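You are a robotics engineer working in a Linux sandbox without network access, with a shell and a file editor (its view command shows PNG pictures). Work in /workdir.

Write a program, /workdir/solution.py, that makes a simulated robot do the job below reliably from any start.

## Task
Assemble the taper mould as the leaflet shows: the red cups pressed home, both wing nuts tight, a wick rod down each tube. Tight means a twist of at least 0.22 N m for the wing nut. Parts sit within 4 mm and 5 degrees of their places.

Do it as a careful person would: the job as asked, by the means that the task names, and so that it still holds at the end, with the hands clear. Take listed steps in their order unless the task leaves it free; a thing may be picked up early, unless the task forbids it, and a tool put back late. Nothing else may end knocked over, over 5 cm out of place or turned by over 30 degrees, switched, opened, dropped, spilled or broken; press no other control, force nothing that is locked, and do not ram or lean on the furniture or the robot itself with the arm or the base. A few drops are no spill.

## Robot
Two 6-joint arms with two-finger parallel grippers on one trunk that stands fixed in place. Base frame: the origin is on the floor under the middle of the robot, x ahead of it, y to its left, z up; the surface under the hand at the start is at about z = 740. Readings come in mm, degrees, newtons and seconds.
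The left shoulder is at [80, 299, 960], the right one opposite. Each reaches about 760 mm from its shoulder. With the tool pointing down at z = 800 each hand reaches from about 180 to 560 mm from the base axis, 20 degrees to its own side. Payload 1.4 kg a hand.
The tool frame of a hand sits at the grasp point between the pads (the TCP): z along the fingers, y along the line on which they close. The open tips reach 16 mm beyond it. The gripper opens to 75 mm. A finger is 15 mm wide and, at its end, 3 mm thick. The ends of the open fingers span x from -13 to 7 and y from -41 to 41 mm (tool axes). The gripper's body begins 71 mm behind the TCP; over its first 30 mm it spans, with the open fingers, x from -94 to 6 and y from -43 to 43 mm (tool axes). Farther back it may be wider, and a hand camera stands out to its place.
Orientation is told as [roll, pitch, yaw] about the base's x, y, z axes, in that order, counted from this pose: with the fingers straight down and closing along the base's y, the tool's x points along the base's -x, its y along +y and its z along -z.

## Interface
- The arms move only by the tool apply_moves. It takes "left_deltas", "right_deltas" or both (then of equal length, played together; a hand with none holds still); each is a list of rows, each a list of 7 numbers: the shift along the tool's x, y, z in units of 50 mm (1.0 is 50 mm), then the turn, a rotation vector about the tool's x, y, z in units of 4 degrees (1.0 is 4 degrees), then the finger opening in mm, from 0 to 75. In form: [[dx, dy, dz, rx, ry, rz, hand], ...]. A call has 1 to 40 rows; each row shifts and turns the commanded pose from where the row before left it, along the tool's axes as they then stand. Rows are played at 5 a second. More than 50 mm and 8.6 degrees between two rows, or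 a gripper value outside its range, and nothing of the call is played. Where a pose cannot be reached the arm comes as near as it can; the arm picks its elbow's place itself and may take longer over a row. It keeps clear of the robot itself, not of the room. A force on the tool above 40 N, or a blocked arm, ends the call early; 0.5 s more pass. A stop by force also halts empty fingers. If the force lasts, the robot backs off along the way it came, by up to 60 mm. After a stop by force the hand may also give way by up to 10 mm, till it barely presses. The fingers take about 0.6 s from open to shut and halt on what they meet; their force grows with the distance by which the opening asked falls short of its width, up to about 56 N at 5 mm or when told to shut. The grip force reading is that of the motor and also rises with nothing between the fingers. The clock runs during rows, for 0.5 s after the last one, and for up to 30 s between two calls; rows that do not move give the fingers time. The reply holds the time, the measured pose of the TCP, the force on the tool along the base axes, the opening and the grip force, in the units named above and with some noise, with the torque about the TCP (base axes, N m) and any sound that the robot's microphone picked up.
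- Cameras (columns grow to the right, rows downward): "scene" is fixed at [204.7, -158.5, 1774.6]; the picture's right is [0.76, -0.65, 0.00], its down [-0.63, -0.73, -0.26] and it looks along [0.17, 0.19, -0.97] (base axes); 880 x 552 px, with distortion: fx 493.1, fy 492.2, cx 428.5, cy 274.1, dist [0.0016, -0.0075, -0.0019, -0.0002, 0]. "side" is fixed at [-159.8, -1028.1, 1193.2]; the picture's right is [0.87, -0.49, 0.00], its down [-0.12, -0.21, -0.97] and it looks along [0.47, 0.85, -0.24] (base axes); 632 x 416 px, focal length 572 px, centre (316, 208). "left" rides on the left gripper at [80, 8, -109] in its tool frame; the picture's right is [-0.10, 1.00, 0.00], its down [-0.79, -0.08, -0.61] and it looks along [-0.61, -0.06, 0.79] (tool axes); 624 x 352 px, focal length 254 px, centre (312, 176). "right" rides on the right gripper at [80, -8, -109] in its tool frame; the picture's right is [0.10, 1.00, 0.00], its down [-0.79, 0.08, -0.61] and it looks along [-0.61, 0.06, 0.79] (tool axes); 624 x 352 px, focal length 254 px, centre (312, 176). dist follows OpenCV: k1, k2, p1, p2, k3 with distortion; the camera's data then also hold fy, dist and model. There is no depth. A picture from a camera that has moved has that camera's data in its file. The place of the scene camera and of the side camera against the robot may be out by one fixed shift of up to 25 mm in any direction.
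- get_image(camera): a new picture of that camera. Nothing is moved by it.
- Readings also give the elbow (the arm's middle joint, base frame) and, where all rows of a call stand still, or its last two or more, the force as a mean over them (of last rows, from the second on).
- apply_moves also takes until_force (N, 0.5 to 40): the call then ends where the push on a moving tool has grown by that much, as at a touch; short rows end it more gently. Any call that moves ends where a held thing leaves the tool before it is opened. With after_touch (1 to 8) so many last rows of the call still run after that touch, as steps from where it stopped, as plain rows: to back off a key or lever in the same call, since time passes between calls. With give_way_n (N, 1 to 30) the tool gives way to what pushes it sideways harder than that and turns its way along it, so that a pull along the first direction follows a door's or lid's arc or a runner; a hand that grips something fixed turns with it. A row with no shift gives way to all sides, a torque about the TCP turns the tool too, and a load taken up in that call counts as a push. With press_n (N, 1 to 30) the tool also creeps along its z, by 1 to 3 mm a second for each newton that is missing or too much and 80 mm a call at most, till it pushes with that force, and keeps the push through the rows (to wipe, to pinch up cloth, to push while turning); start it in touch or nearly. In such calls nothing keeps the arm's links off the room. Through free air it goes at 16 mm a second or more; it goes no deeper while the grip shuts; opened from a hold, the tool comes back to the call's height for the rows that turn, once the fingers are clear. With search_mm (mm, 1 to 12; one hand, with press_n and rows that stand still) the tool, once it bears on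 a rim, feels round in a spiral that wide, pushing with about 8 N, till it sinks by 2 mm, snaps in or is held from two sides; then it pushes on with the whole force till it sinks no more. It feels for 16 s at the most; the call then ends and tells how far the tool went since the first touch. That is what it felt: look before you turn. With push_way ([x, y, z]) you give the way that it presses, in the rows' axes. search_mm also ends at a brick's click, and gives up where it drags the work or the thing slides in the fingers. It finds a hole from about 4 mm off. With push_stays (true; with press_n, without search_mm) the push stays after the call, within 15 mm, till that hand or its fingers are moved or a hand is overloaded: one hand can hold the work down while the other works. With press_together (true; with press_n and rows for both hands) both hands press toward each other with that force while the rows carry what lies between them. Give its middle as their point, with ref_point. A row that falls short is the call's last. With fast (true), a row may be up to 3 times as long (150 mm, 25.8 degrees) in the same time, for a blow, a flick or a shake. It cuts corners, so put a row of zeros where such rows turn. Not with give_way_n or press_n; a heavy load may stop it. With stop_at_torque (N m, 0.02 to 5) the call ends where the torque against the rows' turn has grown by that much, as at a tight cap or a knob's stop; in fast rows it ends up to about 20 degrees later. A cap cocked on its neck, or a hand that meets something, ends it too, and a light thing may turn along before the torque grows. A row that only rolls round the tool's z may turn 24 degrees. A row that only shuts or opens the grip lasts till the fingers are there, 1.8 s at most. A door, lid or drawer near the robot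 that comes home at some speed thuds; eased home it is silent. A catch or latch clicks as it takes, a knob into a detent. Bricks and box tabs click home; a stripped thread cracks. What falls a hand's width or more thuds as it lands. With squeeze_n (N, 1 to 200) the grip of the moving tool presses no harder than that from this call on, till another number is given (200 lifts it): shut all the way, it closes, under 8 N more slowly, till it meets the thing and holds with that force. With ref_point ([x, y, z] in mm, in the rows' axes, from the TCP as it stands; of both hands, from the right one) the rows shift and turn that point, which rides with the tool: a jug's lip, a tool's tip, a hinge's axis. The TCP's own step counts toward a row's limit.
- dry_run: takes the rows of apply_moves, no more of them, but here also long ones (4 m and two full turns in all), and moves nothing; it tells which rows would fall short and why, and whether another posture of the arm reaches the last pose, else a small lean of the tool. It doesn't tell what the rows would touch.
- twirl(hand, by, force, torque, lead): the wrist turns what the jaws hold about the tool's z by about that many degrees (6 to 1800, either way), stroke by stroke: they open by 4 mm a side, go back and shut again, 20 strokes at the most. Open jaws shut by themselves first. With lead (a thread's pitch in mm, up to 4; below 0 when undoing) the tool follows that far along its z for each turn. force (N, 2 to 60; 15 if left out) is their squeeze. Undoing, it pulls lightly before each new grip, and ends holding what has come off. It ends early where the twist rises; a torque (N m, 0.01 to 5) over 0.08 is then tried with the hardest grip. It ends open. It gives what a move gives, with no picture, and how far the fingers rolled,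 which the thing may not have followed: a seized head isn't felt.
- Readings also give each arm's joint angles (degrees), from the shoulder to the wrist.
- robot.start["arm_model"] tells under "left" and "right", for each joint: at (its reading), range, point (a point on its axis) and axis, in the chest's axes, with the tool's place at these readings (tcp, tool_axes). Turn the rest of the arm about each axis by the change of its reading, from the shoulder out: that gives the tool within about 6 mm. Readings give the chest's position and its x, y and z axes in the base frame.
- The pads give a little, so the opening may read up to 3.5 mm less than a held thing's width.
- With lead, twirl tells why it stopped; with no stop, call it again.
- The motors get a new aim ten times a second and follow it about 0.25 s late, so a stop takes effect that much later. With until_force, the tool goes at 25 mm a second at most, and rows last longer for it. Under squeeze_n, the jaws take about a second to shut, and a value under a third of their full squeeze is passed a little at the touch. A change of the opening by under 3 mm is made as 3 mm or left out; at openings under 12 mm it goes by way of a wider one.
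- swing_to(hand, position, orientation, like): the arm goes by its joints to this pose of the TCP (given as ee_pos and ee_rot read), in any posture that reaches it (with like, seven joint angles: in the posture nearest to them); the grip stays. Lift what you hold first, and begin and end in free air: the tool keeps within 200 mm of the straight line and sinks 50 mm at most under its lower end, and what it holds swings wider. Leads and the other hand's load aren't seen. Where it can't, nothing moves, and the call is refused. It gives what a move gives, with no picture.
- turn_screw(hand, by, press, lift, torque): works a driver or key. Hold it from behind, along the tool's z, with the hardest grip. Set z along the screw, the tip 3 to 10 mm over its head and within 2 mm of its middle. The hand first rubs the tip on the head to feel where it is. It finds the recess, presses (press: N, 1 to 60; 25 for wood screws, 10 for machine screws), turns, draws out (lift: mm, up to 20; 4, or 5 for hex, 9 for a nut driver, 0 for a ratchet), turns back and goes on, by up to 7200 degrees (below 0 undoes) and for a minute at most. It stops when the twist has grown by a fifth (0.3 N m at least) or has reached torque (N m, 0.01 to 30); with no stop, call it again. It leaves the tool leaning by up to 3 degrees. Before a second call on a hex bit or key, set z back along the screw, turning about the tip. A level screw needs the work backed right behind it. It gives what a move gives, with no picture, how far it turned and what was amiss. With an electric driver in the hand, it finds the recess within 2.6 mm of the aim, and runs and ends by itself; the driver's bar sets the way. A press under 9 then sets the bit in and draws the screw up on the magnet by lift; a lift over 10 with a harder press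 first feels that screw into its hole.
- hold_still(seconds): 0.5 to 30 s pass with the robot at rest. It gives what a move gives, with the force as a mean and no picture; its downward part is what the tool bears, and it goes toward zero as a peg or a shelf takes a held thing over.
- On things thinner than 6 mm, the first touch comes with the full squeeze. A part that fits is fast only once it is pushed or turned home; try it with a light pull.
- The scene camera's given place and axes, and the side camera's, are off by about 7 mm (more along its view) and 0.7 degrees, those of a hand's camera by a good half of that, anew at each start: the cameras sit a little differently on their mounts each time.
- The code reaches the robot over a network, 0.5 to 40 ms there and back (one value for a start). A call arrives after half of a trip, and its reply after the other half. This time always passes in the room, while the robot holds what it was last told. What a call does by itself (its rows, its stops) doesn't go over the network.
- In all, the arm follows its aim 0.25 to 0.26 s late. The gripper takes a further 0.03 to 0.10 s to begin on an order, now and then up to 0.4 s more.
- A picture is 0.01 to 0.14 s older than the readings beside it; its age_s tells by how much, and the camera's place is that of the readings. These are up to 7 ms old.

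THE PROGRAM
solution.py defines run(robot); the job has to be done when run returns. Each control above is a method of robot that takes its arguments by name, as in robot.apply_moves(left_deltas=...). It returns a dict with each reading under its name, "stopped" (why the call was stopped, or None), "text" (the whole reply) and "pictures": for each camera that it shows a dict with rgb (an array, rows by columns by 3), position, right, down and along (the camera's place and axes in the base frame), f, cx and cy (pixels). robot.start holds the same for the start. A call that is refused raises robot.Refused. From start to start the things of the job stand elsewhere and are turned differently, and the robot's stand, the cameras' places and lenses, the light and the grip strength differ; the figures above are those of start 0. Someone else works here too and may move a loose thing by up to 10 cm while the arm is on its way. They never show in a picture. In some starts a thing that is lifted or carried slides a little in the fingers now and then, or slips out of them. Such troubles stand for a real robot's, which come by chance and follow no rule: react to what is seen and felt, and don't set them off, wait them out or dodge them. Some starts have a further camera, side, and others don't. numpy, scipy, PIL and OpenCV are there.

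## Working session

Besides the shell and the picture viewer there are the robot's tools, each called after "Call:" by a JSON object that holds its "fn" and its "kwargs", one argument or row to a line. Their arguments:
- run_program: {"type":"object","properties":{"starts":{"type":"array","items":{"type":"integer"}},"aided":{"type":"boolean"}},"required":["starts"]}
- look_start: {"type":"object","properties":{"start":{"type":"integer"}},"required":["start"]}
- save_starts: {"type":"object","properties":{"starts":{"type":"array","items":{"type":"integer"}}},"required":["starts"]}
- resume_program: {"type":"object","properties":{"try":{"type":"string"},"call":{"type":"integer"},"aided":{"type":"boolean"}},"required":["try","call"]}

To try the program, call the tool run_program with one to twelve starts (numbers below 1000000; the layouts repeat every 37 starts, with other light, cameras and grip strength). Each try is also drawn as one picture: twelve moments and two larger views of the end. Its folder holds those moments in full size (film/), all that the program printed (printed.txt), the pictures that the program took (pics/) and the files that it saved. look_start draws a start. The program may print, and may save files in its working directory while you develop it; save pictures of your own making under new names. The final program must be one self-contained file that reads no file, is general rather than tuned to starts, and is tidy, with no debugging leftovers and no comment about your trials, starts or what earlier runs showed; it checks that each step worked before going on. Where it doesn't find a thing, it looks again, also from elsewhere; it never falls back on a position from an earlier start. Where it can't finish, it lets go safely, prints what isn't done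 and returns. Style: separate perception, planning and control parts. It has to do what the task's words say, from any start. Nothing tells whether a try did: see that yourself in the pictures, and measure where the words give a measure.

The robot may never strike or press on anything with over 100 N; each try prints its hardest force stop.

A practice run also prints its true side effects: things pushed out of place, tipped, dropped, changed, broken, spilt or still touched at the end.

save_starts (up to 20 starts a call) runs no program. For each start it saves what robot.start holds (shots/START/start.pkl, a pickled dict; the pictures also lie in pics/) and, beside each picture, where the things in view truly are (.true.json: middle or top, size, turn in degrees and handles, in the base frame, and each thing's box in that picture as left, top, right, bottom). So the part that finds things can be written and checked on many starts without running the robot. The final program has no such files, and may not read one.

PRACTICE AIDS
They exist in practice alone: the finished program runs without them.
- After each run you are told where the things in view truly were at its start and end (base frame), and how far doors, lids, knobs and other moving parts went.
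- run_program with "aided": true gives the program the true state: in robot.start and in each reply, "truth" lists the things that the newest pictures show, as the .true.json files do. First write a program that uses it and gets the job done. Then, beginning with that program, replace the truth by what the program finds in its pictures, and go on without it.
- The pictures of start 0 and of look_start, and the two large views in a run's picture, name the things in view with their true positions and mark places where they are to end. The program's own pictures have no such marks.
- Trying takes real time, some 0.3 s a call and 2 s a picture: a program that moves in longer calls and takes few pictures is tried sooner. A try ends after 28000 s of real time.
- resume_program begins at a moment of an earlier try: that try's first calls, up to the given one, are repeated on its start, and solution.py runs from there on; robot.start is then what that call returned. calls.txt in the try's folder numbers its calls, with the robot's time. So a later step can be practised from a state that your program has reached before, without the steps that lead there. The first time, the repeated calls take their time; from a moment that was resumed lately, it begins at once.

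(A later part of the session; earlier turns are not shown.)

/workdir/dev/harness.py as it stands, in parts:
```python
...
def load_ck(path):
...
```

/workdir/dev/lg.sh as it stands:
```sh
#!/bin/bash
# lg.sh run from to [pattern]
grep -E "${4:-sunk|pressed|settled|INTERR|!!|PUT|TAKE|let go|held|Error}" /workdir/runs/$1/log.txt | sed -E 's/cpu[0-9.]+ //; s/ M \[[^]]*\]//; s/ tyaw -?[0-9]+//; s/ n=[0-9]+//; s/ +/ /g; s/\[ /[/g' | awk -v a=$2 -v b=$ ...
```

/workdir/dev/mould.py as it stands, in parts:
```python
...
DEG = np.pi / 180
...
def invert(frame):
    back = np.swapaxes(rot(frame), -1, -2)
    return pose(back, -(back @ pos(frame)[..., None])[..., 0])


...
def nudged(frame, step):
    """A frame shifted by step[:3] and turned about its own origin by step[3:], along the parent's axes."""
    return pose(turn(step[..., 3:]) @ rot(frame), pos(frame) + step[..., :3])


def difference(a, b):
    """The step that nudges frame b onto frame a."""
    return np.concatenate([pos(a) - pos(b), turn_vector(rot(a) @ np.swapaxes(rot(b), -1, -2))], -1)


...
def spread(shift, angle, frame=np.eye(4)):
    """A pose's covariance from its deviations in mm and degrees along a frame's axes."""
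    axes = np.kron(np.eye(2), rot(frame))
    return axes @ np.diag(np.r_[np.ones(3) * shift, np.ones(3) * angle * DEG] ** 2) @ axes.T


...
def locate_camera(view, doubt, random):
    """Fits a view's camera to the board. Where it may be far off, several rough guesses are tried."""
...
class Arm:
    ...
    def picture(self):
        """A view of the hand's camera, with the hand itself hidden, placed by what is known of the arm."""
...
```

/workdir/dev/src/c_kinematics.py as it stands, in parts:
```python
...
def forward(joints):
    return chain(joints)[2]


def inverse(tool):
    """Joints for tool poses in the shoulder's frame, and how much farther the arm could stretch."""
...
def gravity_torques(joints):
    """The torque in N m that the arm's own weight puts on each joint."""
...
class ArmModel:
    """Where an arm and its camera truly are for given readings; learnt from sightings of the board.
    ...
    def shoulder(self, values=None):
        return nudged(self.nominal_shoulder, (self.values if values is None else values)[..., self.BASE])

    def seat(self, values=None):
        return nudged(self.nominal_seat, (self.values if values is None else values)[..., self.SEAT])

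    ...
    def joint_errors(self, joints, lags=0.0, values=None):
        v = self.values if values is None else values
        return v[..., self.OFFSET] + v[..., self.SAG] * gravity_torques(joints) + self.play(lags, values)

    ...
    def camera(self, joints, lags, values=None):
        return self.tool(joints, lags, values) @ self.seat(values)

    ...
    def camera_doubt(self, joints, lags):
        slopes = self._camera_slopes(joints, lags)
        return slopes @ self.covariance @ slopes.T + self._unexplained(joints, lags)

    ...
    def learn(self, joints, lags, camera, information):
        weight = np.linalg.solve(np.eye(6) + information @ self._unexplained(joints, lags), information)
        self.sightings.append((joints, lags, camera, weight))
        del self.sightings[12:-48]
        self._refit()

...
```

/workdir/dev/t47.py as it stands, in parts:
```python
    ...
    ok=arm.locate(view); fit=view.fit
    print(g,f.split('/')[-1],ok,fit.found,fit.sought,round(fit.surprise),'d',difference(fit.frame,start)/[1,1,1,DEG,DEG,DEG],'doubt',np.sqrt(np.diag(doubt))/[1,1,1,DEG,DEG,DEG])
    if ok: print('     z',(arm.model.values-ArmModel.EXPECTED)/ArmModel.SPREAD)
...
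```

```bash
cd /workdir/dev; for s in 128 134; do echo == $s; grep -n "plate" ../runs/028_start$s/log.txt | head -1 | cut -c1-60;  W=200 ./lg.sh 028_start$s 0 2000 'INTERR|!!|PUT|TAKE|let go|LOSE|SEARCH|took|RIDD|sunk|stirred|held pl' | awk '/TAKE.*plate/{f=1} f' | head -60; done
```

```text
== 128
265: 311  612 TAKE left plate [126.9   0.7 770.5] tilt 0 err
 311 612 TAKE left plate [126.9 0.7 770.5] tilt 0 err [-0.1 0.7 -0.5] ttilt 0 cost 28.7 slant 47 open 61
 319 630 sunk [1.9 -3.8 3.6] tcp [127.4 124.1 775.6] sl 48 F [-1. 1.2 2. ] w 60.9 g 0
 320 631 took tcp [125.3 125. 776.6] sl 47 F [-0.2 -0.6 0.5] w 43.8 g 45
 321 631 look85 l 46/54 s1 m[-0. 0. -0.] hf 141/195 s6 d[-0. 0. -0. 0. 0. 0.] held plate [126.5 -2.1 771.3] tilt 0 err [-0.5 -2.1 0.3] ttilt 0
 322 633 PUT Nonew cost 22.2 [104. -0. 771.] slant 47
 324 635 look86 l 68/76 s4 m[-0.6 0. -0.3] hf 126/194 s0 d[0.1 0.1 0.1 0.1 0.1 -0.1] held plate [99.5 3.9 785.7] tilt 2 err [0.5 -0.1 -0.3] ttilt 3
 326 640 sunk [-0.4 -0.5 2.9] tcp [102.2 126.6 776.9] sl 47 F [-0.1 -0.1 -0.8] w 43.8 g 45
 327 641 let go plate [104. -0.4 770.9] tilt 0 err [0. -1.4 -0.1] ttilt 0 tcp [102.8 126.1 777.5] sl 47 F [1. 0.1 -0.2] w 54.8 g 0
 329 648 TAKE right plate [104. -0.4 771. ] tilt 0 err [0. -1.4 0. ] ttilt 0 cost 12.9 slant 22 open 60
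 336 664 sunk [-1.9 -0.4 9.6] tcp [98.9 -61.5 784.8] sl 22 F [-3.2 -0.3 3.4] w 51.6 g 0
 338 667 LOSE plate [104.1 -0.2 770.8] tilt 0 err [25.1 -1.2 -3.2] ttilt 122
 338 667 INTERR Trying again: the fingers shut to 7.8 mm on the guide plate.
 340 670 SEARCH guide plate
 344 682 INTERR Trying again: no way to take a guide plate.
 348 689 INTERR Trying again: no way to take a guide plate.
 352 696 INTERR Trying again: no way to take a guide plate.
 356 701 INTERR Trying again: no way to take a guide plate.
 361 717 INTERR Trying again: no way to take a guide plate.
 365 722 INTERR Trying again: no way to take a guide plate.
 369 727 INTERR Trying again: no way to take a guide plate.
 373 732 INTERR Trying again: no way to take a guide plate.
 377 737 INTERR Trying again: no way to take a guide plate.
 382 753 INTERR Trying again: no way to take a guide plate.
 386 761 INTERR Trying again: no way to take a guide plate.
 390 770 INTERR Trying again: no way to take a guide plate.
 394 776 INTERR Trying again: no way to take a guide plate.
 398 781 INTERR Trying again: no way to take a guide plate.
 402 788 INTERR Trying again: no way to take a guide plate.
 406 795 INTERR Trying again: no way to take a guide plate.
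 410 802 INTERR Trying again: no way to take a guide plate.
 414 810 INTERR Trying again: no way to take a guide plate.
 419 825 INTERR Trying again: no way to take a guide plate.
 423 830 INTERR Trying again: no way to take a guide plate.
 427 836 INTERR Trying again: no way to take a guide plate.
 431 841 INTERR Trying again: no way to take a guide plate.
 436 857 INTERR Trying again: no way to take a guide plate.
 440 864 INTERR Trying again: no way to take a guide plate.
 444 870 INTERR Trying again: no way to take a guide plate.
== 134
344: 402  854 TAKE right plate [126.6   0.  770.8] tilt 0 er
 402 854 TAKE right plate [126.6 0. 770.8] tilt 0 err [-0.4 0. -0.2] ttilt 0 cost 19.8 slant 47 open 61
 410 870 sunk [6.7 0.9 9.6] tcp [132.4 -36.6 781.3] sl 49 F [0.3 -0.8 -0.1] w 60.5 g 0
 411 872 took tcp [130.3 -37.1 776.8] sl 49 F [-0.1 -0.1 1. ] w 43.9 g 41
 412 872 look101 r 1/4 s0 m[0. -0. 0.] hf 123/159 s3 d[0. -0. 0. 0. 0. 0.] held plate [131.3 -0.1 770. ] tilt 0 err [0.3 -0.1 -1. ] ttilt 0
 413 874 PUT 0 cost 5.3 [0. 0. 849.] slant 49
 415 877 look102 r 9/9 s1 m[0. -0. -0.] hf 86/157 s1 d[0.8 0.1 0.2 -0.4 -0.1 0.4] held plate [-0.8 -7.7 876.5] tilt 2 err [-0.8 2.3 0.5] ttilt 5
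 420 886 look103 r 9/9 s0 m[0. -0. 0.] hf 105/158 s4 d[1. 0.1 0.6 -1.1 0.1 1.3] held plate [-1.7 -0.5 878.2] tilt 2 err [-0.7 1.5 1.2] ttilt 5
 425 895 look104 r 9/9 s0 m[0. -0. 0.] hf 108/159 s7 d[0.9 0.1 1. -1.4 0.2 1.8] held plate [-0.8 -1.3 878.7] tilt 2 err [0.2 0.7 0.7] ttilt 5
 426 898 sunk [-0.1 0.5 1.5] tcp [-1.3 -36.8 870.9] sl 51 F [0.1 0.8 -0.7] w 43.5 g 40
 427 907 stirred 2.0 15.8 tcp [-1.2 -38.2 867.2] sl 50 F [0.5 1.2 -0.3] w 43.5 g 40
 428 909 sunk [0.2 -0.8 -3.9] tcp [-1. -38. 866.1] sl 50 F [-0.6 1.2 -0.5] w 43.5 g 40
 429 912 sunk [0.8 -0.2 5. ] tcp [-0.5 -37.5 856.6] sl 50 F [-0.1 -1.2 2.3] w 43.5 g 39
 430 920 stirred 2.0 7.0 tcp [-1.5 -38. 856.7] sl 50 F [0. 1.3 0.8] w 43.5 g 40
 431 923 sunk [-0. 1.3 5.3] tcp [-1.1 -36.1 856.5] sl 51 F [-1.7 1. 1.9] w 43.5 g 39
 432 931 stirred 3.0 6.8 tcp [-1.9 -36.6 856.9] sl 50 F [-0.2 -0.3 -0.6] w 43.5 g 38
 433 934 sunk [0.6 0.2 5. ] tcp [-0.6 -37.1 856.5] sl 50 F [-1.4 -0.3 3. ] w 43.5 g 39
 434 942 stirred 4.5 7.4 tcp [-2.4 -35.7 857.1] sl 50 F [-0.6 0.3 0. ] w 43.4 g 39
 435 945 sunk [-0.2 1.7 5. ] tcp [-1.2 -35.7 856.5] sl 51 F [-3.3 -0.4 -0.6] w 43.4 g 39
 436 953 stirred 6.0 6.6 tcp [-1.8 -37. 857. ] sl 50 F [0.3 0.2 0. ] w 43.4 g 38
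 437 956 sunk [0.4 0.4 5.1] tcp [-0.8 -36.9 856.7] sl 50 F [-0.2 1. 1.3] w 43.4 g 38
 437 956 INTERR Trying again: the guide plate doesn't go in.
 439 959 PUT 0 cost 5.3 [0. 0. 849.] slant 49
 441 961 look105 r 8/9 s1 m[0. -0. 0.] hf 26/160 s1 d[0.4 -0.1 0.2 -0.3 0.1 0.9] held plate [0.7 -5.4 884.8] tilt 1 err [-1.3 2.6 1.8] ttilt 7
 446 970 look106 r 8/9 s0 m[0. -0. 0.] hf 35/160 s1 d[0.6 -0.5 0.6 0.5 0.1 0.3] held plate [-0.5 -2. 878.3] tilt 2 err [-0.5 1. 1.3] ttilt 7
 451 979 look107 r 8/9 s0 m[0. -0. 0.] hf 82/160 s9 d[1.3 0.4 0.7 -1.6 1.3 2.1] held plate [-0.9 -0.5 878.2] tilt 2 err [0.1 1.5 1.2] ttilt 7
 452 982 sunk [-0.8 1.1 -0.2] tcp [-1.7 -36.2 869.4] sl 50 F [0.2 -0.5 -0.5] w 43.2 g 37
 453 991 stirred 2.0 13.0 tcp [-1.3 -38.1 865.4] sl 49 F [0.3 0.6 -2.4] w 43.2 g 38
 454 993 sunk [0.1 -0.8 -4.2] tcp [-1. -37.9 865.8] sl 50 F [0.4 -0.2 -1.9] w 43.2 g 38
 455 996 sunk [0.3 0.7 5.3] tcp [-0.8 -36.6 856.9] sl 50 F [-1.2 0.4 0.8] w 43.2 g 38
 456 1004 stirred 2.0 6.6 tcp [-1.4 -37.2 857.3] sl 50 F [0.9 -0.1 0.6] w 43.2 g 36
 457 1007 sunk [0.3 0.4 5.3] tcp [-0.8 -36.9 856.9] sl 50 F [-2.4 -0.9 0.3] w 43.0 g 37
 458 1015 stirred 3.0 7.1 tcp [-1.2 -36.9 857.4] sl 50 F [1.4 -0.1 2.1] w 43.0 g 37
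 459 1018 sunk [0.4 0.4 5.5] tcp [-0.7 -36.9 857.1] sl 50 F [-1.1 -0.2 1.5] w 43.0 g 37
 460 1026 stirred 4.5 7.6 tcp [-1. -36.8 857.3] sl 50 F [0.5 0. 1.4] w 42.8 g 37
 461 1029 sunk [0.5 0.7 5.6] tcp [-0.6 -36.6 857. ] sl 50 F [-2.4 -0.4 2.9] w 42.8 g 36
 462 1037 stirred 6.0 9.5 tcp [-1.6 -36.7 858.4] sl 50 F [0. 0.4 0.2] w 42.2 g 41
 463 1040 sunk [-0.3 1.3 6.6] tcp [-1.2 -36.1 857.9] sl 51 F [-1.6 0.2 1.4] w 42.2 g 41
 463 1040 INTERR Trying again: the guide plate doesn't go in.
 465 1043 PUT 0 cost 5.3 [0. 0. 849.] slant 49
 467 1045 look108 r 7/9 s1 m[0. -0. 0.] hf 24/160 s1 d[0.8 0.2 0.5 0.4 0.8 0.4] held plate [1.7 -5.8 881. ] tilt 1 err [-1.3 2.2 2. ] ttilt 12
 472 1054 look109 r 7/9 s0 m[0. -0. 0.] hf 23/159 s1 d[0.9 -0.1 0.5 0.3 0.5 0.6] held plate [-0.5 -1.5 878.7] tilt 2 err [-0.5 1.5 1.7] ttilt 12
 473 1056 !! stopped in row 7 (right hand): the held thing left the tool; the commanded pose is now the measured one
 473 1056 INTERR Trying again: stopped in row 7 (right hand): the held thing left the tool; the commanded pose is now the measured one.
 474 1058 LOSE plate [3.7 -3.3 878.9] tilt 1
 475 1059 SEARCH guide plate
 480 1072 INTERR Trying again: no way to take a guide plate.
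 485 1087 INTERR Trying again: no way to take a guide plate.
 489 1093 INTERR Trying again: no way to take a guide plate.
 493 1102 INTERR Trying again: no way to take a guide plate.
 497 1108 INTERR Trying again: no way to take a guide plate.
 502 1126 INTERR Trying again: no way to take a guide plate.
 507 1143 INTERR Trying again: no way to take a guide plate.
 512 1161 INTERR Trying again: no way to take a guide plate.
 517 1177 INTERR Trying again: no way to take a guide plate.
 522 1193 INTERR Trying again: no way to take a guide plate.
 526 1199 INTERR Trying again: no way to take a guide plate.
 530 1205 INTERR Trying again: no way to take a guide plate.
 534 1210 INTERR Trying again: no way to take a guide plate.
 538 1216 INTERR Trying again: no way to take a guide plate.
 543 1232 INTERR Trying again: no way to take a guide plate.
```

```bash
cd /workdir/dev; sed -i "s/'doubt',np.sqrt(np.diag(doubt))\/\[1,1,1,DEG,DEG,DEG\])/'q',(arm.joints\/DEG).round().astype(int),'lag',arm.lags\/DEG)/" t47.py; OMP_NUM_THREADS=1 python3 t47.py 028_start123 right 20 70 | tail -102 | awk '!/     z/ || NR>98' | cut -c1-190 | awk 'NR<=10 || NR%3==0 || /z/'
```

```text
81 098_right.png True 106 175 15 d [ 1.2 -0.8  0.2  0.   0.  -0.1] q [ 48  50 -31 -32  -1 -25] lag [-0.1  1.3  0.4 -0.5 -0.5  0.2]
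85 103_right.png True 195 240 1 d [-9.  -3.1 -0.6  0.2 -0.5 -0. ] q [ 18  60 -54  -8  -7  25] lag [-0.3 -0.2  0.4  0.  -0.5  0.2]
90 109_right.png True 202 250 0 d [-7.3 -2.3 -0.5  0.1 -0.5  0. ] q [ 18  58 -52  -9  -7  25] lag [-0.1  0.   0.1 -0.2 -0.1  0.1]
95 115_right.png True 195 241 0 d [-6.5 -2.6 -1.3  0.1 -0.4  0.1] q [ 18  58 -51  -9  -8  24] lag [ 0.   0.2 -0.6  0.3 -0.1  0. ]
97 117_right.png True 197 241 0 d [-6.1 -2.3 -1.3  0.1 -0.4  0.1] q [ 18  58 -51  -9  -8  24] lag [ 0.   0.2 -0.6  0.3 -0.1  0. ]
102 124_right.png True 186 223 0 d [-6.2 -3.9 -0.1  0.1 -0.2 -0.1] q [ 18  59 -51 -11  -7  25] lag [-0.1  0.3  0.3 -0.4 -0.   0.1]
111 135_right.png True 166 213 0 d [-6.3 -1.5 -0.  -0.  -0.6  0.2] q [ 18  61 -53  -9  -5  25] lag [ 0.3 -2.3 -0.9  2.  -0.6 -0.5]
114 138_right.png True 213 281 1 d [ 3.5  0.5  6.1  0.3 -1.7 -0. ] q [ 15  50 -37 -24  -2  14] lag [-0.4 -0.9  0.9  0.2  0.4 -0.3]
116 140_right.png True 181 240 9 d [-0.5 -0.2  0.9 -0.1 -0.   0.1] q [ 15  50 -37 -24  -2  13] lag [-0.3 -0.9  0.2  0.2  0.4 -0.2]
125 151_right.png True 82 161 14 d [ 0.9 -0.3 -0.2 -0.1 -0.2  0. ] q [ 28  55 -40  -8 -24 105] lag [ 0.3  0.7  0.6 -0.8 -0.7  0.7]
130 156_right.png True 155 238 15 d [ 0.9  0.5 -1.3  0.1  0.1 -0. ] q [ 18  37 -15 -34  -2 101] lag [-0.5 -0.7  0.2 -0.4  0.7 -0.4]
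137 164_right.png True 176 239 9 d [ 0.4 -0.5  0.9  0.1 -0.  -0. ] q [ 25  49 -33 -25 -27 -12] lag [ 0.2  0.6  1.  -0.9 -0.6 -0.4]
145 173_right.png True 145 191 15 d [ 1.   0.2  1.  -0.  -0.   0. ] q [   9   38  -18  -33   -2 -100] lag [-0.4  0.7  0.3 -0.2  0.1 -0.3]
152 180_right.png True 178 265 16 d [-1.3 -0.6 -0.3 -0.   0.1 -0. ] q [ 23  56 -46 -13 -25 -27] lag [ 0.2  0.5  0.6 -0.5 -0.7  0.4]
160 189_right.png True 174 241 7 d [ 0.3 -0.3  0.7  0.  -0.   0.1] q [ 25  49 -32 -26 -26 -12] lag [ 0.3  1.   0.2 -0.2 -0.8 -0.5]
167 196_right.png True 156 217 8 d [-0.2 -0.2  0.9 -0.1  0.   0. ] q [ 16  44 -28 -28  -2  28] lag [-0.3  1.2  0.  -0.1  0.6  0.6]
175 205_right.png True 216 238 13 d [ 0.6  0.1  0.6  0.1 -0.2 -0. ] q [ 17  38 -18 -33  -2  86] lag [ 0.3 -1.   0.5 -0.3 -0.4  0.6]
182 212_right.png True 212 234 13 d [ 0.8  0.3  0.5  0.1 -0.2 -0. ] q [ 18  38 -18 -32  -2  86] lag [ 0.2 -0.8 -0.6  0.3 -0.1  0.2]
190 221_right.png True 156 202 9 d [ 0.5  0.1  0.8 -0.1 -0.  -0. ] q [  9  39 -21 -31  -2 -85] lag [-0.3  0.8  0.7 -0.3  0.5 -0.4]
197 229_right.png True 223 250 5 d [ 0.2 -0.4  0.6 -0.   0.1  0. ] q [ 17  41 -23 -30  -2  56] lag [ 0.2  0.8 -0.3  0.2  0.2  0.6]
205 238_right.png True 157 214 13 d [-0.5 -0.5  0.8 -0.1  0.1  0.1] q [ 16  44 -29 -28  -2  28] lag [ 0.2  1.   0.4 -0.3  0.2  0.6]
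212 245_right.png True 158 214 6 d [-0.3 -0.4  0.5 -0.   0.1 -0. ] q [ 16  44 -29 -28  -2  28] lag [ 0.1  0.7  0.6 -0.3 -0.3  0.3]
220 253_right.png True 196 242 11 d [ 0.5  0.6  0.8  0.  -0.1  0. ] q [ 17  37 -15 -33  -2 101] lag [ 0.2 -0.8  0.7 -0.6  0.3  0.4]
     z [ 1.4 -0.3 -1.2 -0.3  0.5 -0.1 -0.2  1.  -0.8  2.6  0.9  0.5  0.  -1.4  2.4 -4.1 -1.2 -0.1 -1.6 -4.1  0.4 -1.   0.5  0.1 -0.  -0.5  0.3  0.6  0.5  0.1]
225 259_right.png True 240 273 2 d [0.3 0.1 0.4 0.  0.  0. ] q [ 18  40 -21 -31  -2  71] lag [ 0.1  0.7 -0.7  0.3 -0.3 -0.3]
     z [ 1.5 -0.3 -1.2 -0.3  0.5 -0.1 -0.2  0.8 -0.6  2.6  0.9  0.5  0.  -1.3  2.3 -4.  -1.2 -0.1 -1.5 -4.   0.4 -1.1  0.5  0.1 -0.  -0.5  0.3  0.6  0.5  0. ]
```

```bash
cd /workdir/dev; OMP_NUM_THREADS=1 python3 t47.py 028_start123 right 20 30 >/dev/null; python3 - <<'EOF'
import cv2
im=cv2.imread('/workdir/tmp/a.png'); cv2.imwrite('/workdir/tmp/a.png',im[352*6:])
EOF
```

```text
(no output)
```

View /workdir/tmp/a.png

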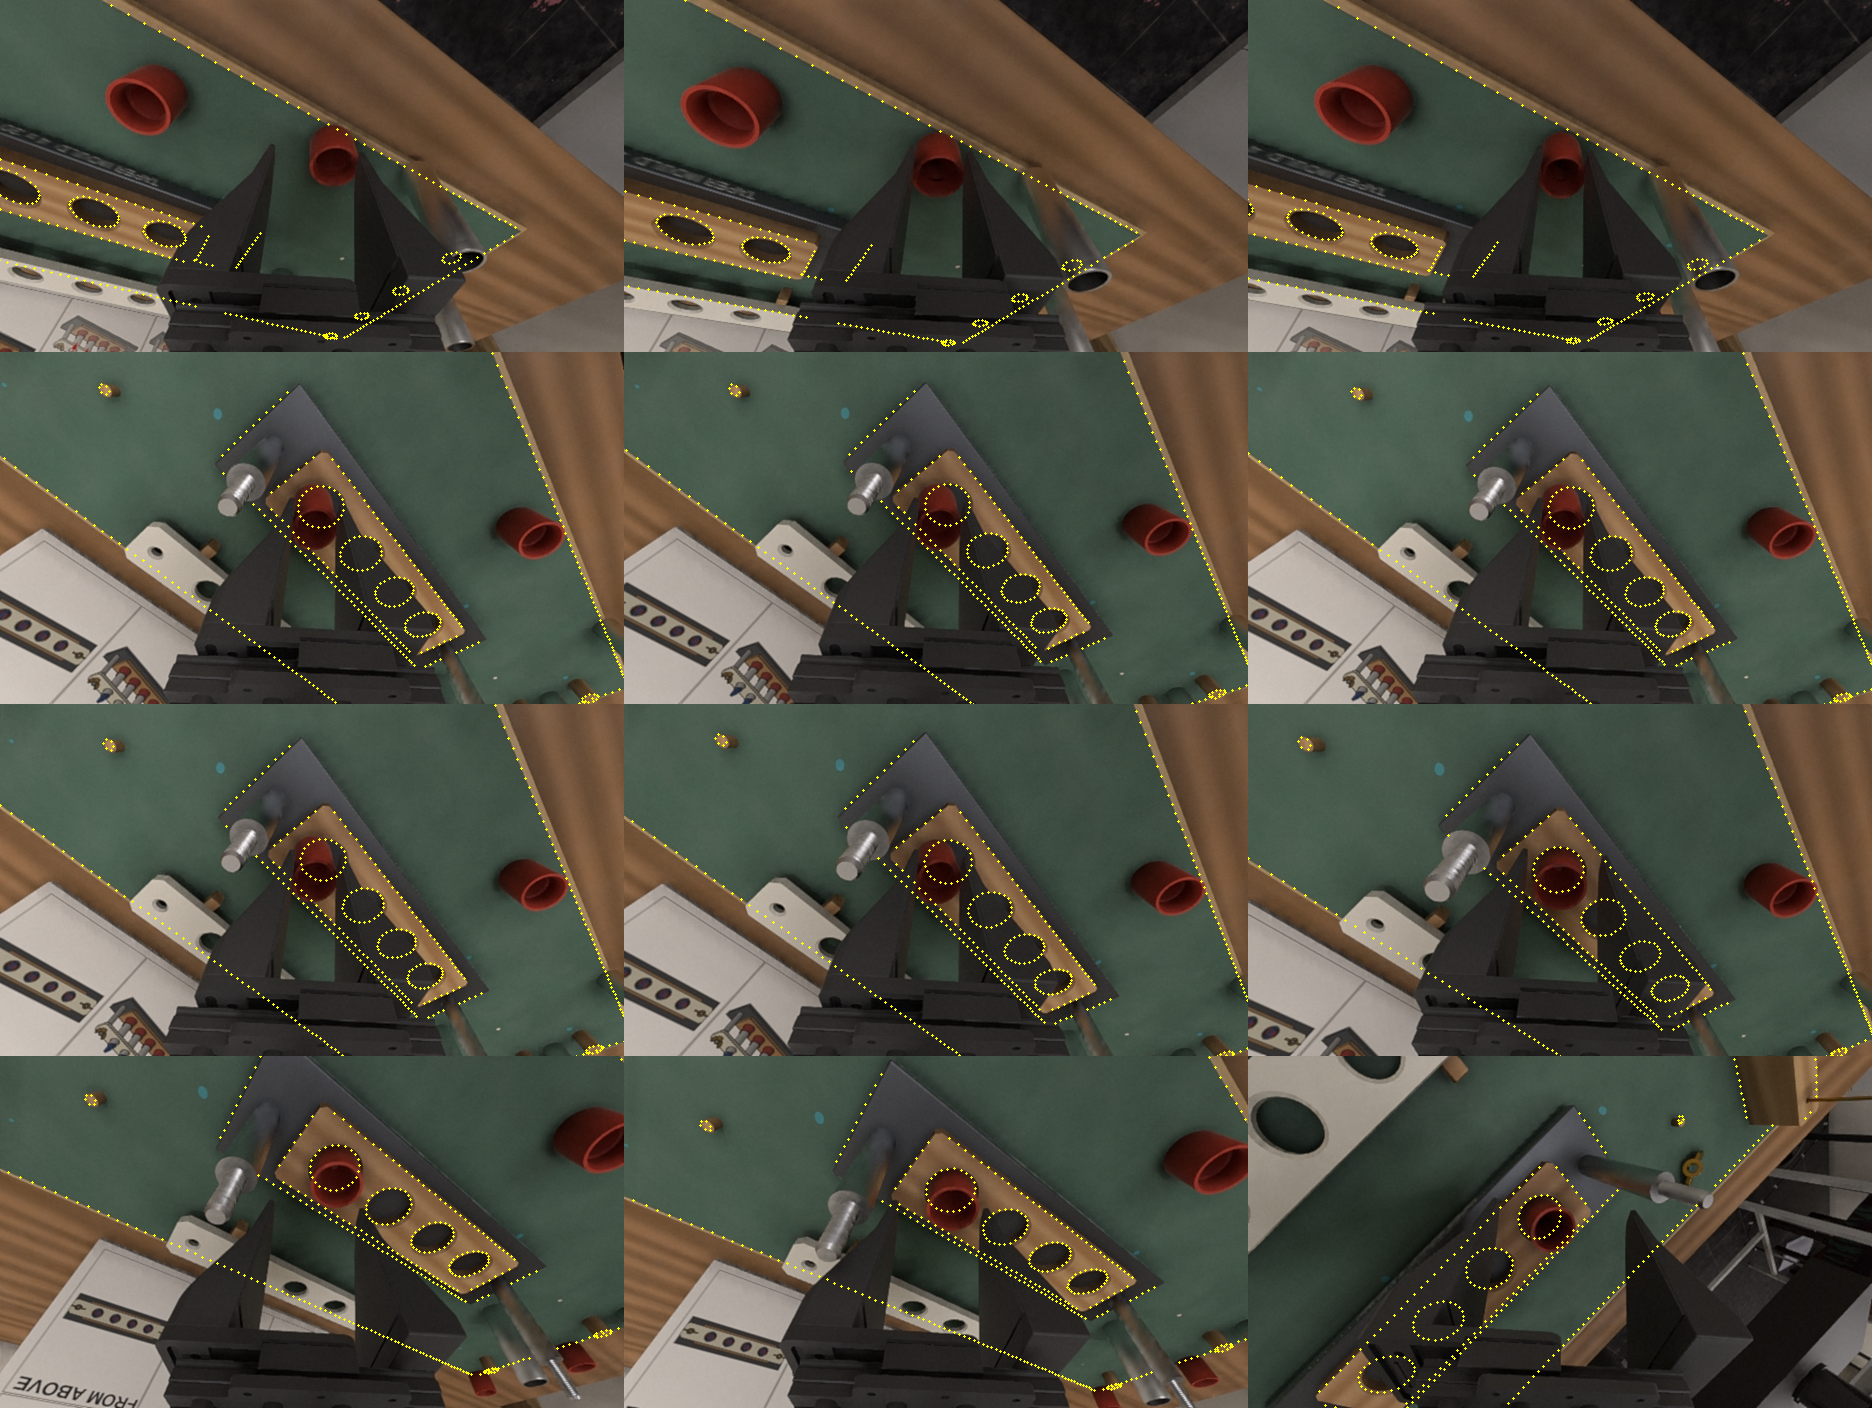

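```bash
cd /workdir/dev; cat > t51.py <<'EOF'
"""true joints from independent camera fits"""
import sys,json,glob
from harness import *
run,side,ck,N=sys.argv[1],sys.argv[2],sys.argv[3],int(sys.argv[4])
R=f'/workdir/runs/{run}'
job,c,base=load_ck(f'{R}/ck/{ck}.pkl')
arm=job.hands[side].arm; arm.model=ArmModel(arm.model.nominal_shoulder,arm.model.nominal_seat)
rec=[r for r in pickle.load(open(f'{R}/rec.pkl','rb')) if r[2]==side]
calls=[l.split() for l in open(f'{R}/calls.txt') if l[0].isdigit()]
gets=[int(l[0]) for l in calls if l[3]=='get_image']
pics=sorted([f for f in glob.glob(f'{R}/pics/*.png') if not f.split('/')[-1].startswith('000')],key=lambda f:int(f.split('/')[-1].split('_')[0]))
def load(f):
    p=json.load(open(f[:-3]+'json')); p['rgb']=cv2.imread(f)[...,::-1].copy(); return p
class Fake:
    def get_image(s,camera): return {'pictures':{camera:s.pic}}
arm.robot=Fake()
S=[];last=None
for g,f in zip(gets,pics):
    if g<=c or side not in f.split('/')[-1]: continue
    r=[r for r in rec if r[0]<=g][-1]
    if last is not None and abs(r[4]-last).max()<0.3*DEG: continue
    last=r[4]
    arm.command,arm.joints,arm.width=r[3],r[4],r[8]
    arm.robot.pic=load(f)
    view=arm.picture(); start=view.camera
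    fit=locate_camera(view,arm.model.camera_doubt(arm.joints,arm.lags)+spread(12,3),arm.random)
    if fit.share>0.65 and fit.found>100:
        S.append((g,arm.joints,arm.lags,fit.frame,fit.information)); arm.model.learn(*S[-1][1:])
    if len(S)>=N: break
pickle.dump((S,arm.model),open('/workdir/tmp/S.pkl','wb'))
m=arm.model
for g,q,lag,cam,_ in S:
    t=inverse(invert(m.shoulder())@cam@invert(m.seat()))[0]
    print(g,'q',(q/DEG).round().astype(int),'lag',lag/DEG,'err',(t-q)/DEG,'grav',gravity_torques(q)[1:5]*10)
EOF
OMP_NUM_THREADS=1 python3 t51.py 028_start123 right 20 60
```

```text
23 q [-12  38 -45  -3   0  -1] lag [ 0.4  0.2  0.1 10.  -0.5  0.8] err [ 0.1 -0.7  4.9  9.5  2.4  1.5] grav [104.6  52.4   2.    0. ]
25 q [-10  32 -42  -3  -2  83] lag [ 0.2 -1.3  1.  -0.6 -0.2  0.6] err [ 0.1 -1.1  2.   9.6  2.1  1.5] grav [98.3 53.2  3.2  0.5]
30 q [-22  28 -33 -13  -1 -75] lag [-0.3 -0.8  0.4 -0.4  0.1 -0.6] err [ 0.4 -0.5  0.8 10.1  2.3  1.7] grav [94.7 55.   4.4 -0.2]
35 q [ 18  28 -33 -17  -3  -1] lag [ 0.3 -0.9  0.5 -0.6  0.1  0.5] err [-0.2  0.   0.1 10.4  2.5  1.9] grav [94.8 55.8  5.3  0.2]
40 q [ 22  22 -22 -29  -4  54] lag [ 0.3 -0.8  0.4 -0.2 -0.1  0.5] err [-0.1  0.2 -0.3 10.8  2.2  1.7] grav [89.5 57.4  6.6  0.5]
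45 q [ 21  12  -4 -46   0 -46] lag [-0.2 -0.8  0.7 -0.7  0.3 -0.5] err [ 0.3  0.2 -0.3 10.6  2.1  1.9] grav [76.8 58.9  8.7 -0.2]
47 q [  3  32 -31 -13  -2 -14] lag [-0.3  0.6 -0.2  0.2 -0.4  0.3] err [ 0.3 -0.3  0.1 10.5  2.4  1.7] grav [97.9 53.6  2.9  0.1]
52 q [ 34  35 -19 -27  -1  -2] lag [ 0.5  0.1  0.3 -0.3  0.2  0.3] err [-0.5  0.1 -0.5 11.1  2.5  2.2] grav [99.4 51.2  2.4  0.1]
54 q [ 34  39 -14 -36  -2  -3] lag [ 0.3  0.6  0.5 -0.3 -0.4 -0.3] err [-0.6 -0.1 -0.4 11.1  2.5  2.2] grav [101.4  48.8   2.6   0.1]
67 q [ 48  46 -39 -19  -1 -25] lag [ 0.3  1.1 -1.1  0.6 -0.4 -0.5] err [-0.5  0.3 -0.7 11.   2.5  2.3] grav [113.7  52.8   2.5  -0. ]
72 q [ 48  49 -33 -28  -1 -25] lag [ 0.2  0.6  0.4 -0.2 -0.2 -0.4] err [-0.6 -0.2  0.1 10.6  2.4  2.3] grav [115.   51.2   2.5  -0. ]
79 q [ 48  50 -31 -32   0 -25] lag [-0.   1.1  0.3 -0.1 -1.2  0.2] err [-0.4 -0.2  0.  10.7  2.5  2.3] grav [115.3  50.6   2.8  -0.1]
81 q [ 48  50 -31 -32  -1 -25] lag [-0.1  1.3  0.4 -0.5 -0.5  0.2] err [-0.5 -0.1 -0.1 10.8  2.5  2.3] grav [115.2  50.7   2.8  -0.1]
85 q [ 18  60 -54  -8  -7  25] lag [-0.3 -0.2  0.4  0.  -0.5  0.2] err [ 0.1 -2.8  5.5  7.7  2.5  1.8] grav [123.2  50.6   0.1   0.8]
90 q [ 18  58 -52  -9  -7  25] lag [-0.1  0.   0.1 -0.2 -0.1  0.1] err [ 0.1 -2.3  4.3  8.4  2.4  1.8] grav [122.2  50.7   0.3   0.8]
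95 q [ 18  58 -51  -9  -8  24] lag [ 0.   0.2 -0.6  0.3 -0.1  0. ] err [-0.1 -2.2  4.1  8.4  2.4  1.9] grav [122.   50.6   0.2   0.8]
102 q [ 18  59 -51 -11  -7  25] lag [-0.1  0.3  0.3 -0.4 -0.   0.1] err [-0.2 -2.4  4.3  8.5  2.4  1.9] grav [122.7  50.5   0.3   0.8]
111 q [ 18  61 -53  -9  -5  25] lag [ 0.3 -2.3 -0.9  2.  -0.6 -0.5] err [-0.2 -2.5  5.   7.9  2.3  2. ] grav [123.7  49.9  -0.2   0.6]
114 q [ 15  50 -37 -24  -2  14] lag [-0.4 -0.9  0.9  0.2  0.4 -0.3] err [ 0.1 -1.1  0.1 10.   2.2  2. ] grav [116.5  52.1   2.6   0.2]
116 q [ 15  50 -37 -24  -2  13] lag [-0.3 -0.9  0.2  0.2  0.4 -0.2] err [ 0.1 -0.7  1.2 10.1  2.3  1.9] grav [116.1  51.8   2.4   0.2]
125 q [ 28  55 -40  -8 -24 105] lag [ 0.3  0.7  0.6 -0.8 -0.7  0.7] err [-0.3 -0.9  1.1  9.8  2.   1.9] grav [116.2  47.3  -1.6   2.3]
130 q [ 18  37 -15 -34  -2 101] lag [-0.5 -0.7  0.2 -0.4  0.7 -0.4] err [ 0.2 -0.1  0.  10.6  2.   1.8] grav [100.2  50.1   3.    0.5]
135 q [ 25  49 -33 -25 -27 -12] lag [ 0.2  0.6  1.  -0.9 -0.6 -0.4] err [-0.4 -0.5  0.3 10.7  2.6  2.1] grav [114.   50.5   1.8   2.1]
140 q [ 17  43 -26 -29  -2  42] lag [-0.3  0.3  0.3 -0.1  0.6  0.5] err [ 0.2 -0.1 -0.3 11.1  2.2  1.8] grav [109.1  51.3   2.8   0.4]
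145 q [   9   38  -18  -33   -2 -100] lag [-0.4  0.7  0.3 -0.2  0.1 -0.3] err [-0.   0.5 -1.  11.4  2.3  2.1] grav [102.4  50.8   3.2  -0.2]
150 q [ 23  56 -47 -13 -25 -27] lag [ 0.2  0.6  1.  -0.7 -0.6  0.5] err [-0.3 -1.8  2.8  9.1  2.5  1.9] grav [120.5  50.5   0.5   1.9]
152 q [ 23  56 -46 -13 -25 -27] lag [ 0.2  0.5  0.6 -0.5 -0.7  0.4] err [-0.3 -1.6  2.6  9.2  2.5  1.9] grav [120.4  50.3   0.4   1.9]
155 q [ 17  42 -24 -30  -2  56] lag [-0.3 -1.1  0.7 -0.5  0.3  0.6] err [ 0.   0.  -0.  10.8  2.3  1.8] grav [107.3  51.1   2.8   0.4]
160 q [ 25  49 -32 -26 -26 -12] lag [ 0.3  1.   0.2 -0.2 -0.8 -0.5] err [-0.4 -0.5  0.2 10.8  2.6  2.1] grav [113.6  50.4   1.9   2. ]
165 q [ 16  44 -28 -28  -2  28] lag [-0.3  1.2  0.  -0.1  0.6  0.6] err [ 0.1 -0.3 -0.  11.1  2.2  1.9] grav [110.   51.8   2.9   0.3]
170 q [ 17  43 -24 -30  -2  56] lag [ 0.3 -0.4  0.7 -0.6  0.2  0.6] err [-0.3 -0.2  0.  10.9  2.3  1.9] grav [107.7  50.7   2.6   0.4]
175 q [ 17  38 -18 -33  -2  86] lag [ 0.3 -1.   0.5 -0.3 -0.4  0.6] err [-0.2 -0.3  0.3 10.4  2.1  1.8] grav [102.8  50.5   3.    0.5]
180 q [ 18  38 -18 -32  -2  86] lag [ 0.1 -0.8 -0.6  0.2 -0.1  0.2] err [-0.2 -0.2  0.1 10.4  2.1  1.8] grav [102.5  50.4   2.9   0.5]
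185 q [ 25  49 -33 -25 -27 -12] lag [ 0.1  0.4  1.3 -1.1 -0.6 -0.3] err [-0.4 -0.5  0.3 10.7  2.6  2.1] grav [114.1  50.5   1.8   2.1]
195 q [ 17  41 -23 -30  -2  56] lag [ 0.2  0.9 -0.3  0.2  0.2  0.6] err [-0.3 -0.2 -0.2 11.   2.2  2. ] grav [106.6  51.    2.9   0.4]
200 q [   9   38  -18  -32   -2 -101] lag [-0.4  0.7  0.4 -0.5 -0.2 -0.2] err [ 0.1  0.5 -1.  11.5  2.2  2.1] grav [102.4  50.8   3.2  -0.1]
205 q [ 16  44 -29 -28  -2  28] lag [ 0.2  1.   0.4 -0.3  0.2  0.6] err [-0.3 -0.4  0.  11.1  2.2  2. ] grav [110.2  51.8   2.9   0.3]
210 q [ 16  44 -29 -28  -2  28] lag [ 0.1  0.7  0.7 -0.3 -0.3  0.3] err [-0.3 -0.4  0.1 10.9  2.4  1.9] grav [110.5  51.8   2.9   0.3]
215 q [ 16  44 -29 -28  -2  28] lag [-0.1  1.1  0.3 -0.3  0.2 -0.4] err [ 0.  -0.4  0.1 11.   2.2  2. ] grav [110.1  51.9   2.9   0.3]
220 q [ 17  37 -15 -33  -2 101] lag [ 0.2 -0.8  0.7 -0.6  0.3  0.4] err [-0.1 -0.2  0.1 10.6  2.1  1.7] grav [100.5  50.3   3.1   0.5]
225 q [ 18  40 -21 -31  -2  71] lag [ 0.1  0.7 -0.7  0.3 -0.3 -0.3] err [-0.2  0.4 -0.9 11.4  2.5  2. ] grav [104.8  50.9   2.9   0.5]
230 q [ 17  37 -14 -34  -2 101] lag [-0.2 -0.7 -0.1  0.1 -0.4  0.4] err [ 0.2 -0.2  0.  10.6  2.2  1.7] grav [100.1  50.1   3.1   0.5]
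235 q [   9   38  -17  -33   -2 -100] lag [-0.3  1.   0.1 -0.2 -0.1 -0.3] err [-0.1  0.4 -0.8 11.3  2.2  2.2] grav [102.1  50.9   3.2  -0.2]
240 q [ 17  40 -21 -31  -2  71] lag [ 0.2  0.8  0.6 -0.3  0.   0.5] err [-0.2  0.2 -0.8 11.6  2.3  1.9] grav [104.9  51.    3.    0.5]
245 q [   9   38  -18  -32   -2 -100] lag [-0.3  0.5  0.8 -0.6  0.  -0.4] err [-0.1  0.4 -0.8 11.4  2.3  2.2] grav [102.7  50.9   3.2  -0.2]
250 q [ 23  57 -46 -13 -25 -27] lag [ 0.3  0.5  0.3 -0.  -0.6  0.4] err [-0.4 -1.5  2.6  9.2  2.5  2. ] grav [120.5  50.3   0.4   1.9]
260 q [ 26  36  -8 -50 -25  20] lag [ 0.3  0.7  0.8 -0.7 -0.5  0.5] err [-0.4 -0.  -0.7 11.3  2.5  2. ] grav [99.1 49.8  4.9  2. ]
265 q [   9   38  -18  -33   -2 -100] lag [-0.3  0.5  0.5 -0.2  0.4 -0.5] err [-0.1  0.5 -1.  11.5  2.2  2.2] grav [102.6  50.8   3.2  -0.2]
270 q [ 17  40 -21 -31  -2  71] lag [ 0.2  0.8  0.3 -0.2  0.2  0.5] err [-0.2  0.4 -0.9 11.5  2.4  1.8] grav [104.7  50.9   3.    0.5]
275 q [ 24  36  -9 -41 -16  95] lag [ 0.3 -0.9  0.3 -0.3 -0.7  0.3] err [-0.4 -0.  -0.2 10.8  2.4  2. ] grav [97.8 48.6  3.4  1.6]
280 q [ 26  42 -19 -39 -27   4] lag [ 0.2  1.1 -0.1 -0.  -0.5 -0.3] err [-0.4 -0.3 -0.3 11.1  2.6  2.1] grav [106.1  50.1   3.4   2.1]
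285 q [ 17  42 -24 -30  -2  57] lag [-0.3  0.6  0.3 -0.4  0.4  0.5] err [ 0.1 -0.1 -0.3 11.1  2.1  1.9] grav [107.   51.1   2.8   0.4]
295 q [ 26  42 -19 -39 -27   4] lag [ 0.1  1.  -0.1 -0.1 -0.6 -0.3] err [-0.4 -0.2 -0.4 11.1  2.5  2.1] grav [106.1  50.1   3.4   2.1]
300 q [ 26  36  -8 -50 -25  20] lag [ 0.2  0.2  0.8 -0.4  0.5  0.6] err [-0.3  0.  -0.8 11.5  2.4  1.9] grav [99.4 49.5  4.9  2. ]
305 q [   9   38  -17  -33   -2 -100] lag [-0.3  0.8  0.1  0.1  0.6 -0.4] err [ 0.1  0.4 -0.9 11.5  2.1  2.1] grav [102.3  50.8   3.2  -0.2]
310 q [ 18  38 -18 -33  -2  86] lag [ 0.1  0.7  0.5 -0.4  0.2  0.7] err [-0.2 -0.4  0.  10.8  2.   1.8] grav [102.6  50.6   3.    0.5]
315 q [   9   38  -18  -33   -2 -100] lag [-0.3  0.6  0.5 -0.3 -0.2 -0.5] err [-0.   0.5 -1.  11.5  2.3  2.2] grav [102.5  50.8   3.2  -0.1]
320 q [   9   38  -18  -32   -2 -100] lag [-0.3  0.6 -0.4  0.   0.5 -0.4] err [-0.2  0.6 -1.1 11.4  2.2  2.2] grav [102.3  50.7   3.   -0.2]
325 q [ 17  40 -21 -31  -2  71] lag [ 0.3  0.8  0.5 -0.4  0.2  0.7] err [-0.2  0.4 -0.9 11.6  2.4  1.9] grav [104.8  50.9   3.    0.5]
327 q [ 17  40 -21 -31  -2  71] lag [ 0.2  0.8  0.1 -0.2  0.2  0.5] err [-0.3  0.4 -1.  11.6  2.5  1.9] grav [104.7  50.8   2.9   0.5]
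```

```bash
cd /workdir/dev; cat > t52.py <<'EOF'
import sys
from harness import *
from scipy.optimize import least_squares
S,m=pickle.load(open('/workdir/tmp/S.pkl','rb'))
U=np.array([1,1,1,DEG,DEG,DEG])
S=S[1:]
q,lag,cam=[np.array([s[i] for s in S]) for i in (1,2,3)]
def fit(spread_,extra=None,ns=0,name=''):
    def res(x):
        v=ArmModel.EXPECTED+x[:30]*spread_
        c=m.camera(q,lag,v) if extra is None else extra(v,x[30:])
        e=difference(cam,c)/U/np.array([.4,.4,.4,.07,.07,.07])
        return np.r_[e.ravel(),x,(v[24:]-m.values[24:])/U/np.array([.3,.3,.3,.05,.05,.05])]
    r=least_squares(res,np.zeros(30+ns),loss='soft_l1',f_scale=2)
    v=ArmModel.EXPECTED+r.x[:30]*spread_
    e=r.fun[:6*len(q)].reshape(-1,6)*np.array([.4,.4,.4,.07,.07,.07])
    np.set_printoptions(precision=2)
    print(name,'cost',round(r.cost),'rms',e.std(0),'\n base',v[:6]/U,'off',v[6:12]/DEG,'\n sag',v[12:18]/DEG,'play',v[18:24]/DEG,r.x[30:])
fit(ArmModel.SPREAD,name='now')
s=ArmModel.SPREAD.copy(); s[6:12]=10*DEG; fit(s,name='wide offsets')
def ex(v,x):
    j=q+m.joint_errors(q,lag,v)
    return m.shoulder(v)@forward(j)@nudged(np.eye(4),x*np.array([10,10,10,3*DEG,3*DEG,3*DEG]))@m.seat(v)
fit(ArmModel.SPREAD,ex,6,'tool offset')
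EOF
OMP_NUM_THREADS=1 python3 t52.py
```

```text
now cost 920 rms [2.15 1.1  1.25 0.1  0.29 0.07] 
 base [27.61 -7.6  -9.21 -0.14  0.26 -0.05] off [-0.1  -0.06 -0.81 11.26  2.29  1.9 ] 
 sag [-0.   -0.02  0.01  0.26  0.72  0.27] play [-0.16 -0.   -0.02 -0.07 -0.05 -0.06] []
wide offsets cost 917 rms [2.14 1.11 1.25 0.1  0.29 0.07] 
 base [27.53 -7.65 -9.25 -0.14  0.26 -0.  ] off [-0.14 -0.03 -0.88 11.29  2.29  1.9 ] 
 sag [ 0.   -0.02  0.02  0.26  0.72  0.27] play [-0.16 -0.   -0.02 -0.07 -0.05 -0.06] []
tool offset cost 893 rms [2.09 1.14 1.24 0.1  0.3  0.08] 
 base [27.49 -7.52 -8.32 -0.12  0.25 -0.04] off [-0.1  -0.14 -0.88 11.32  2.27  1.23] 
 sag [ 0.   -0.01  0.01  0.34  0.76  0.33] play [-0.15 -0.   -0.02 -0.07 -0.05 -0.07] [ 0.01 -0.02  0.51 -0.02  0.01 -0.22]
```

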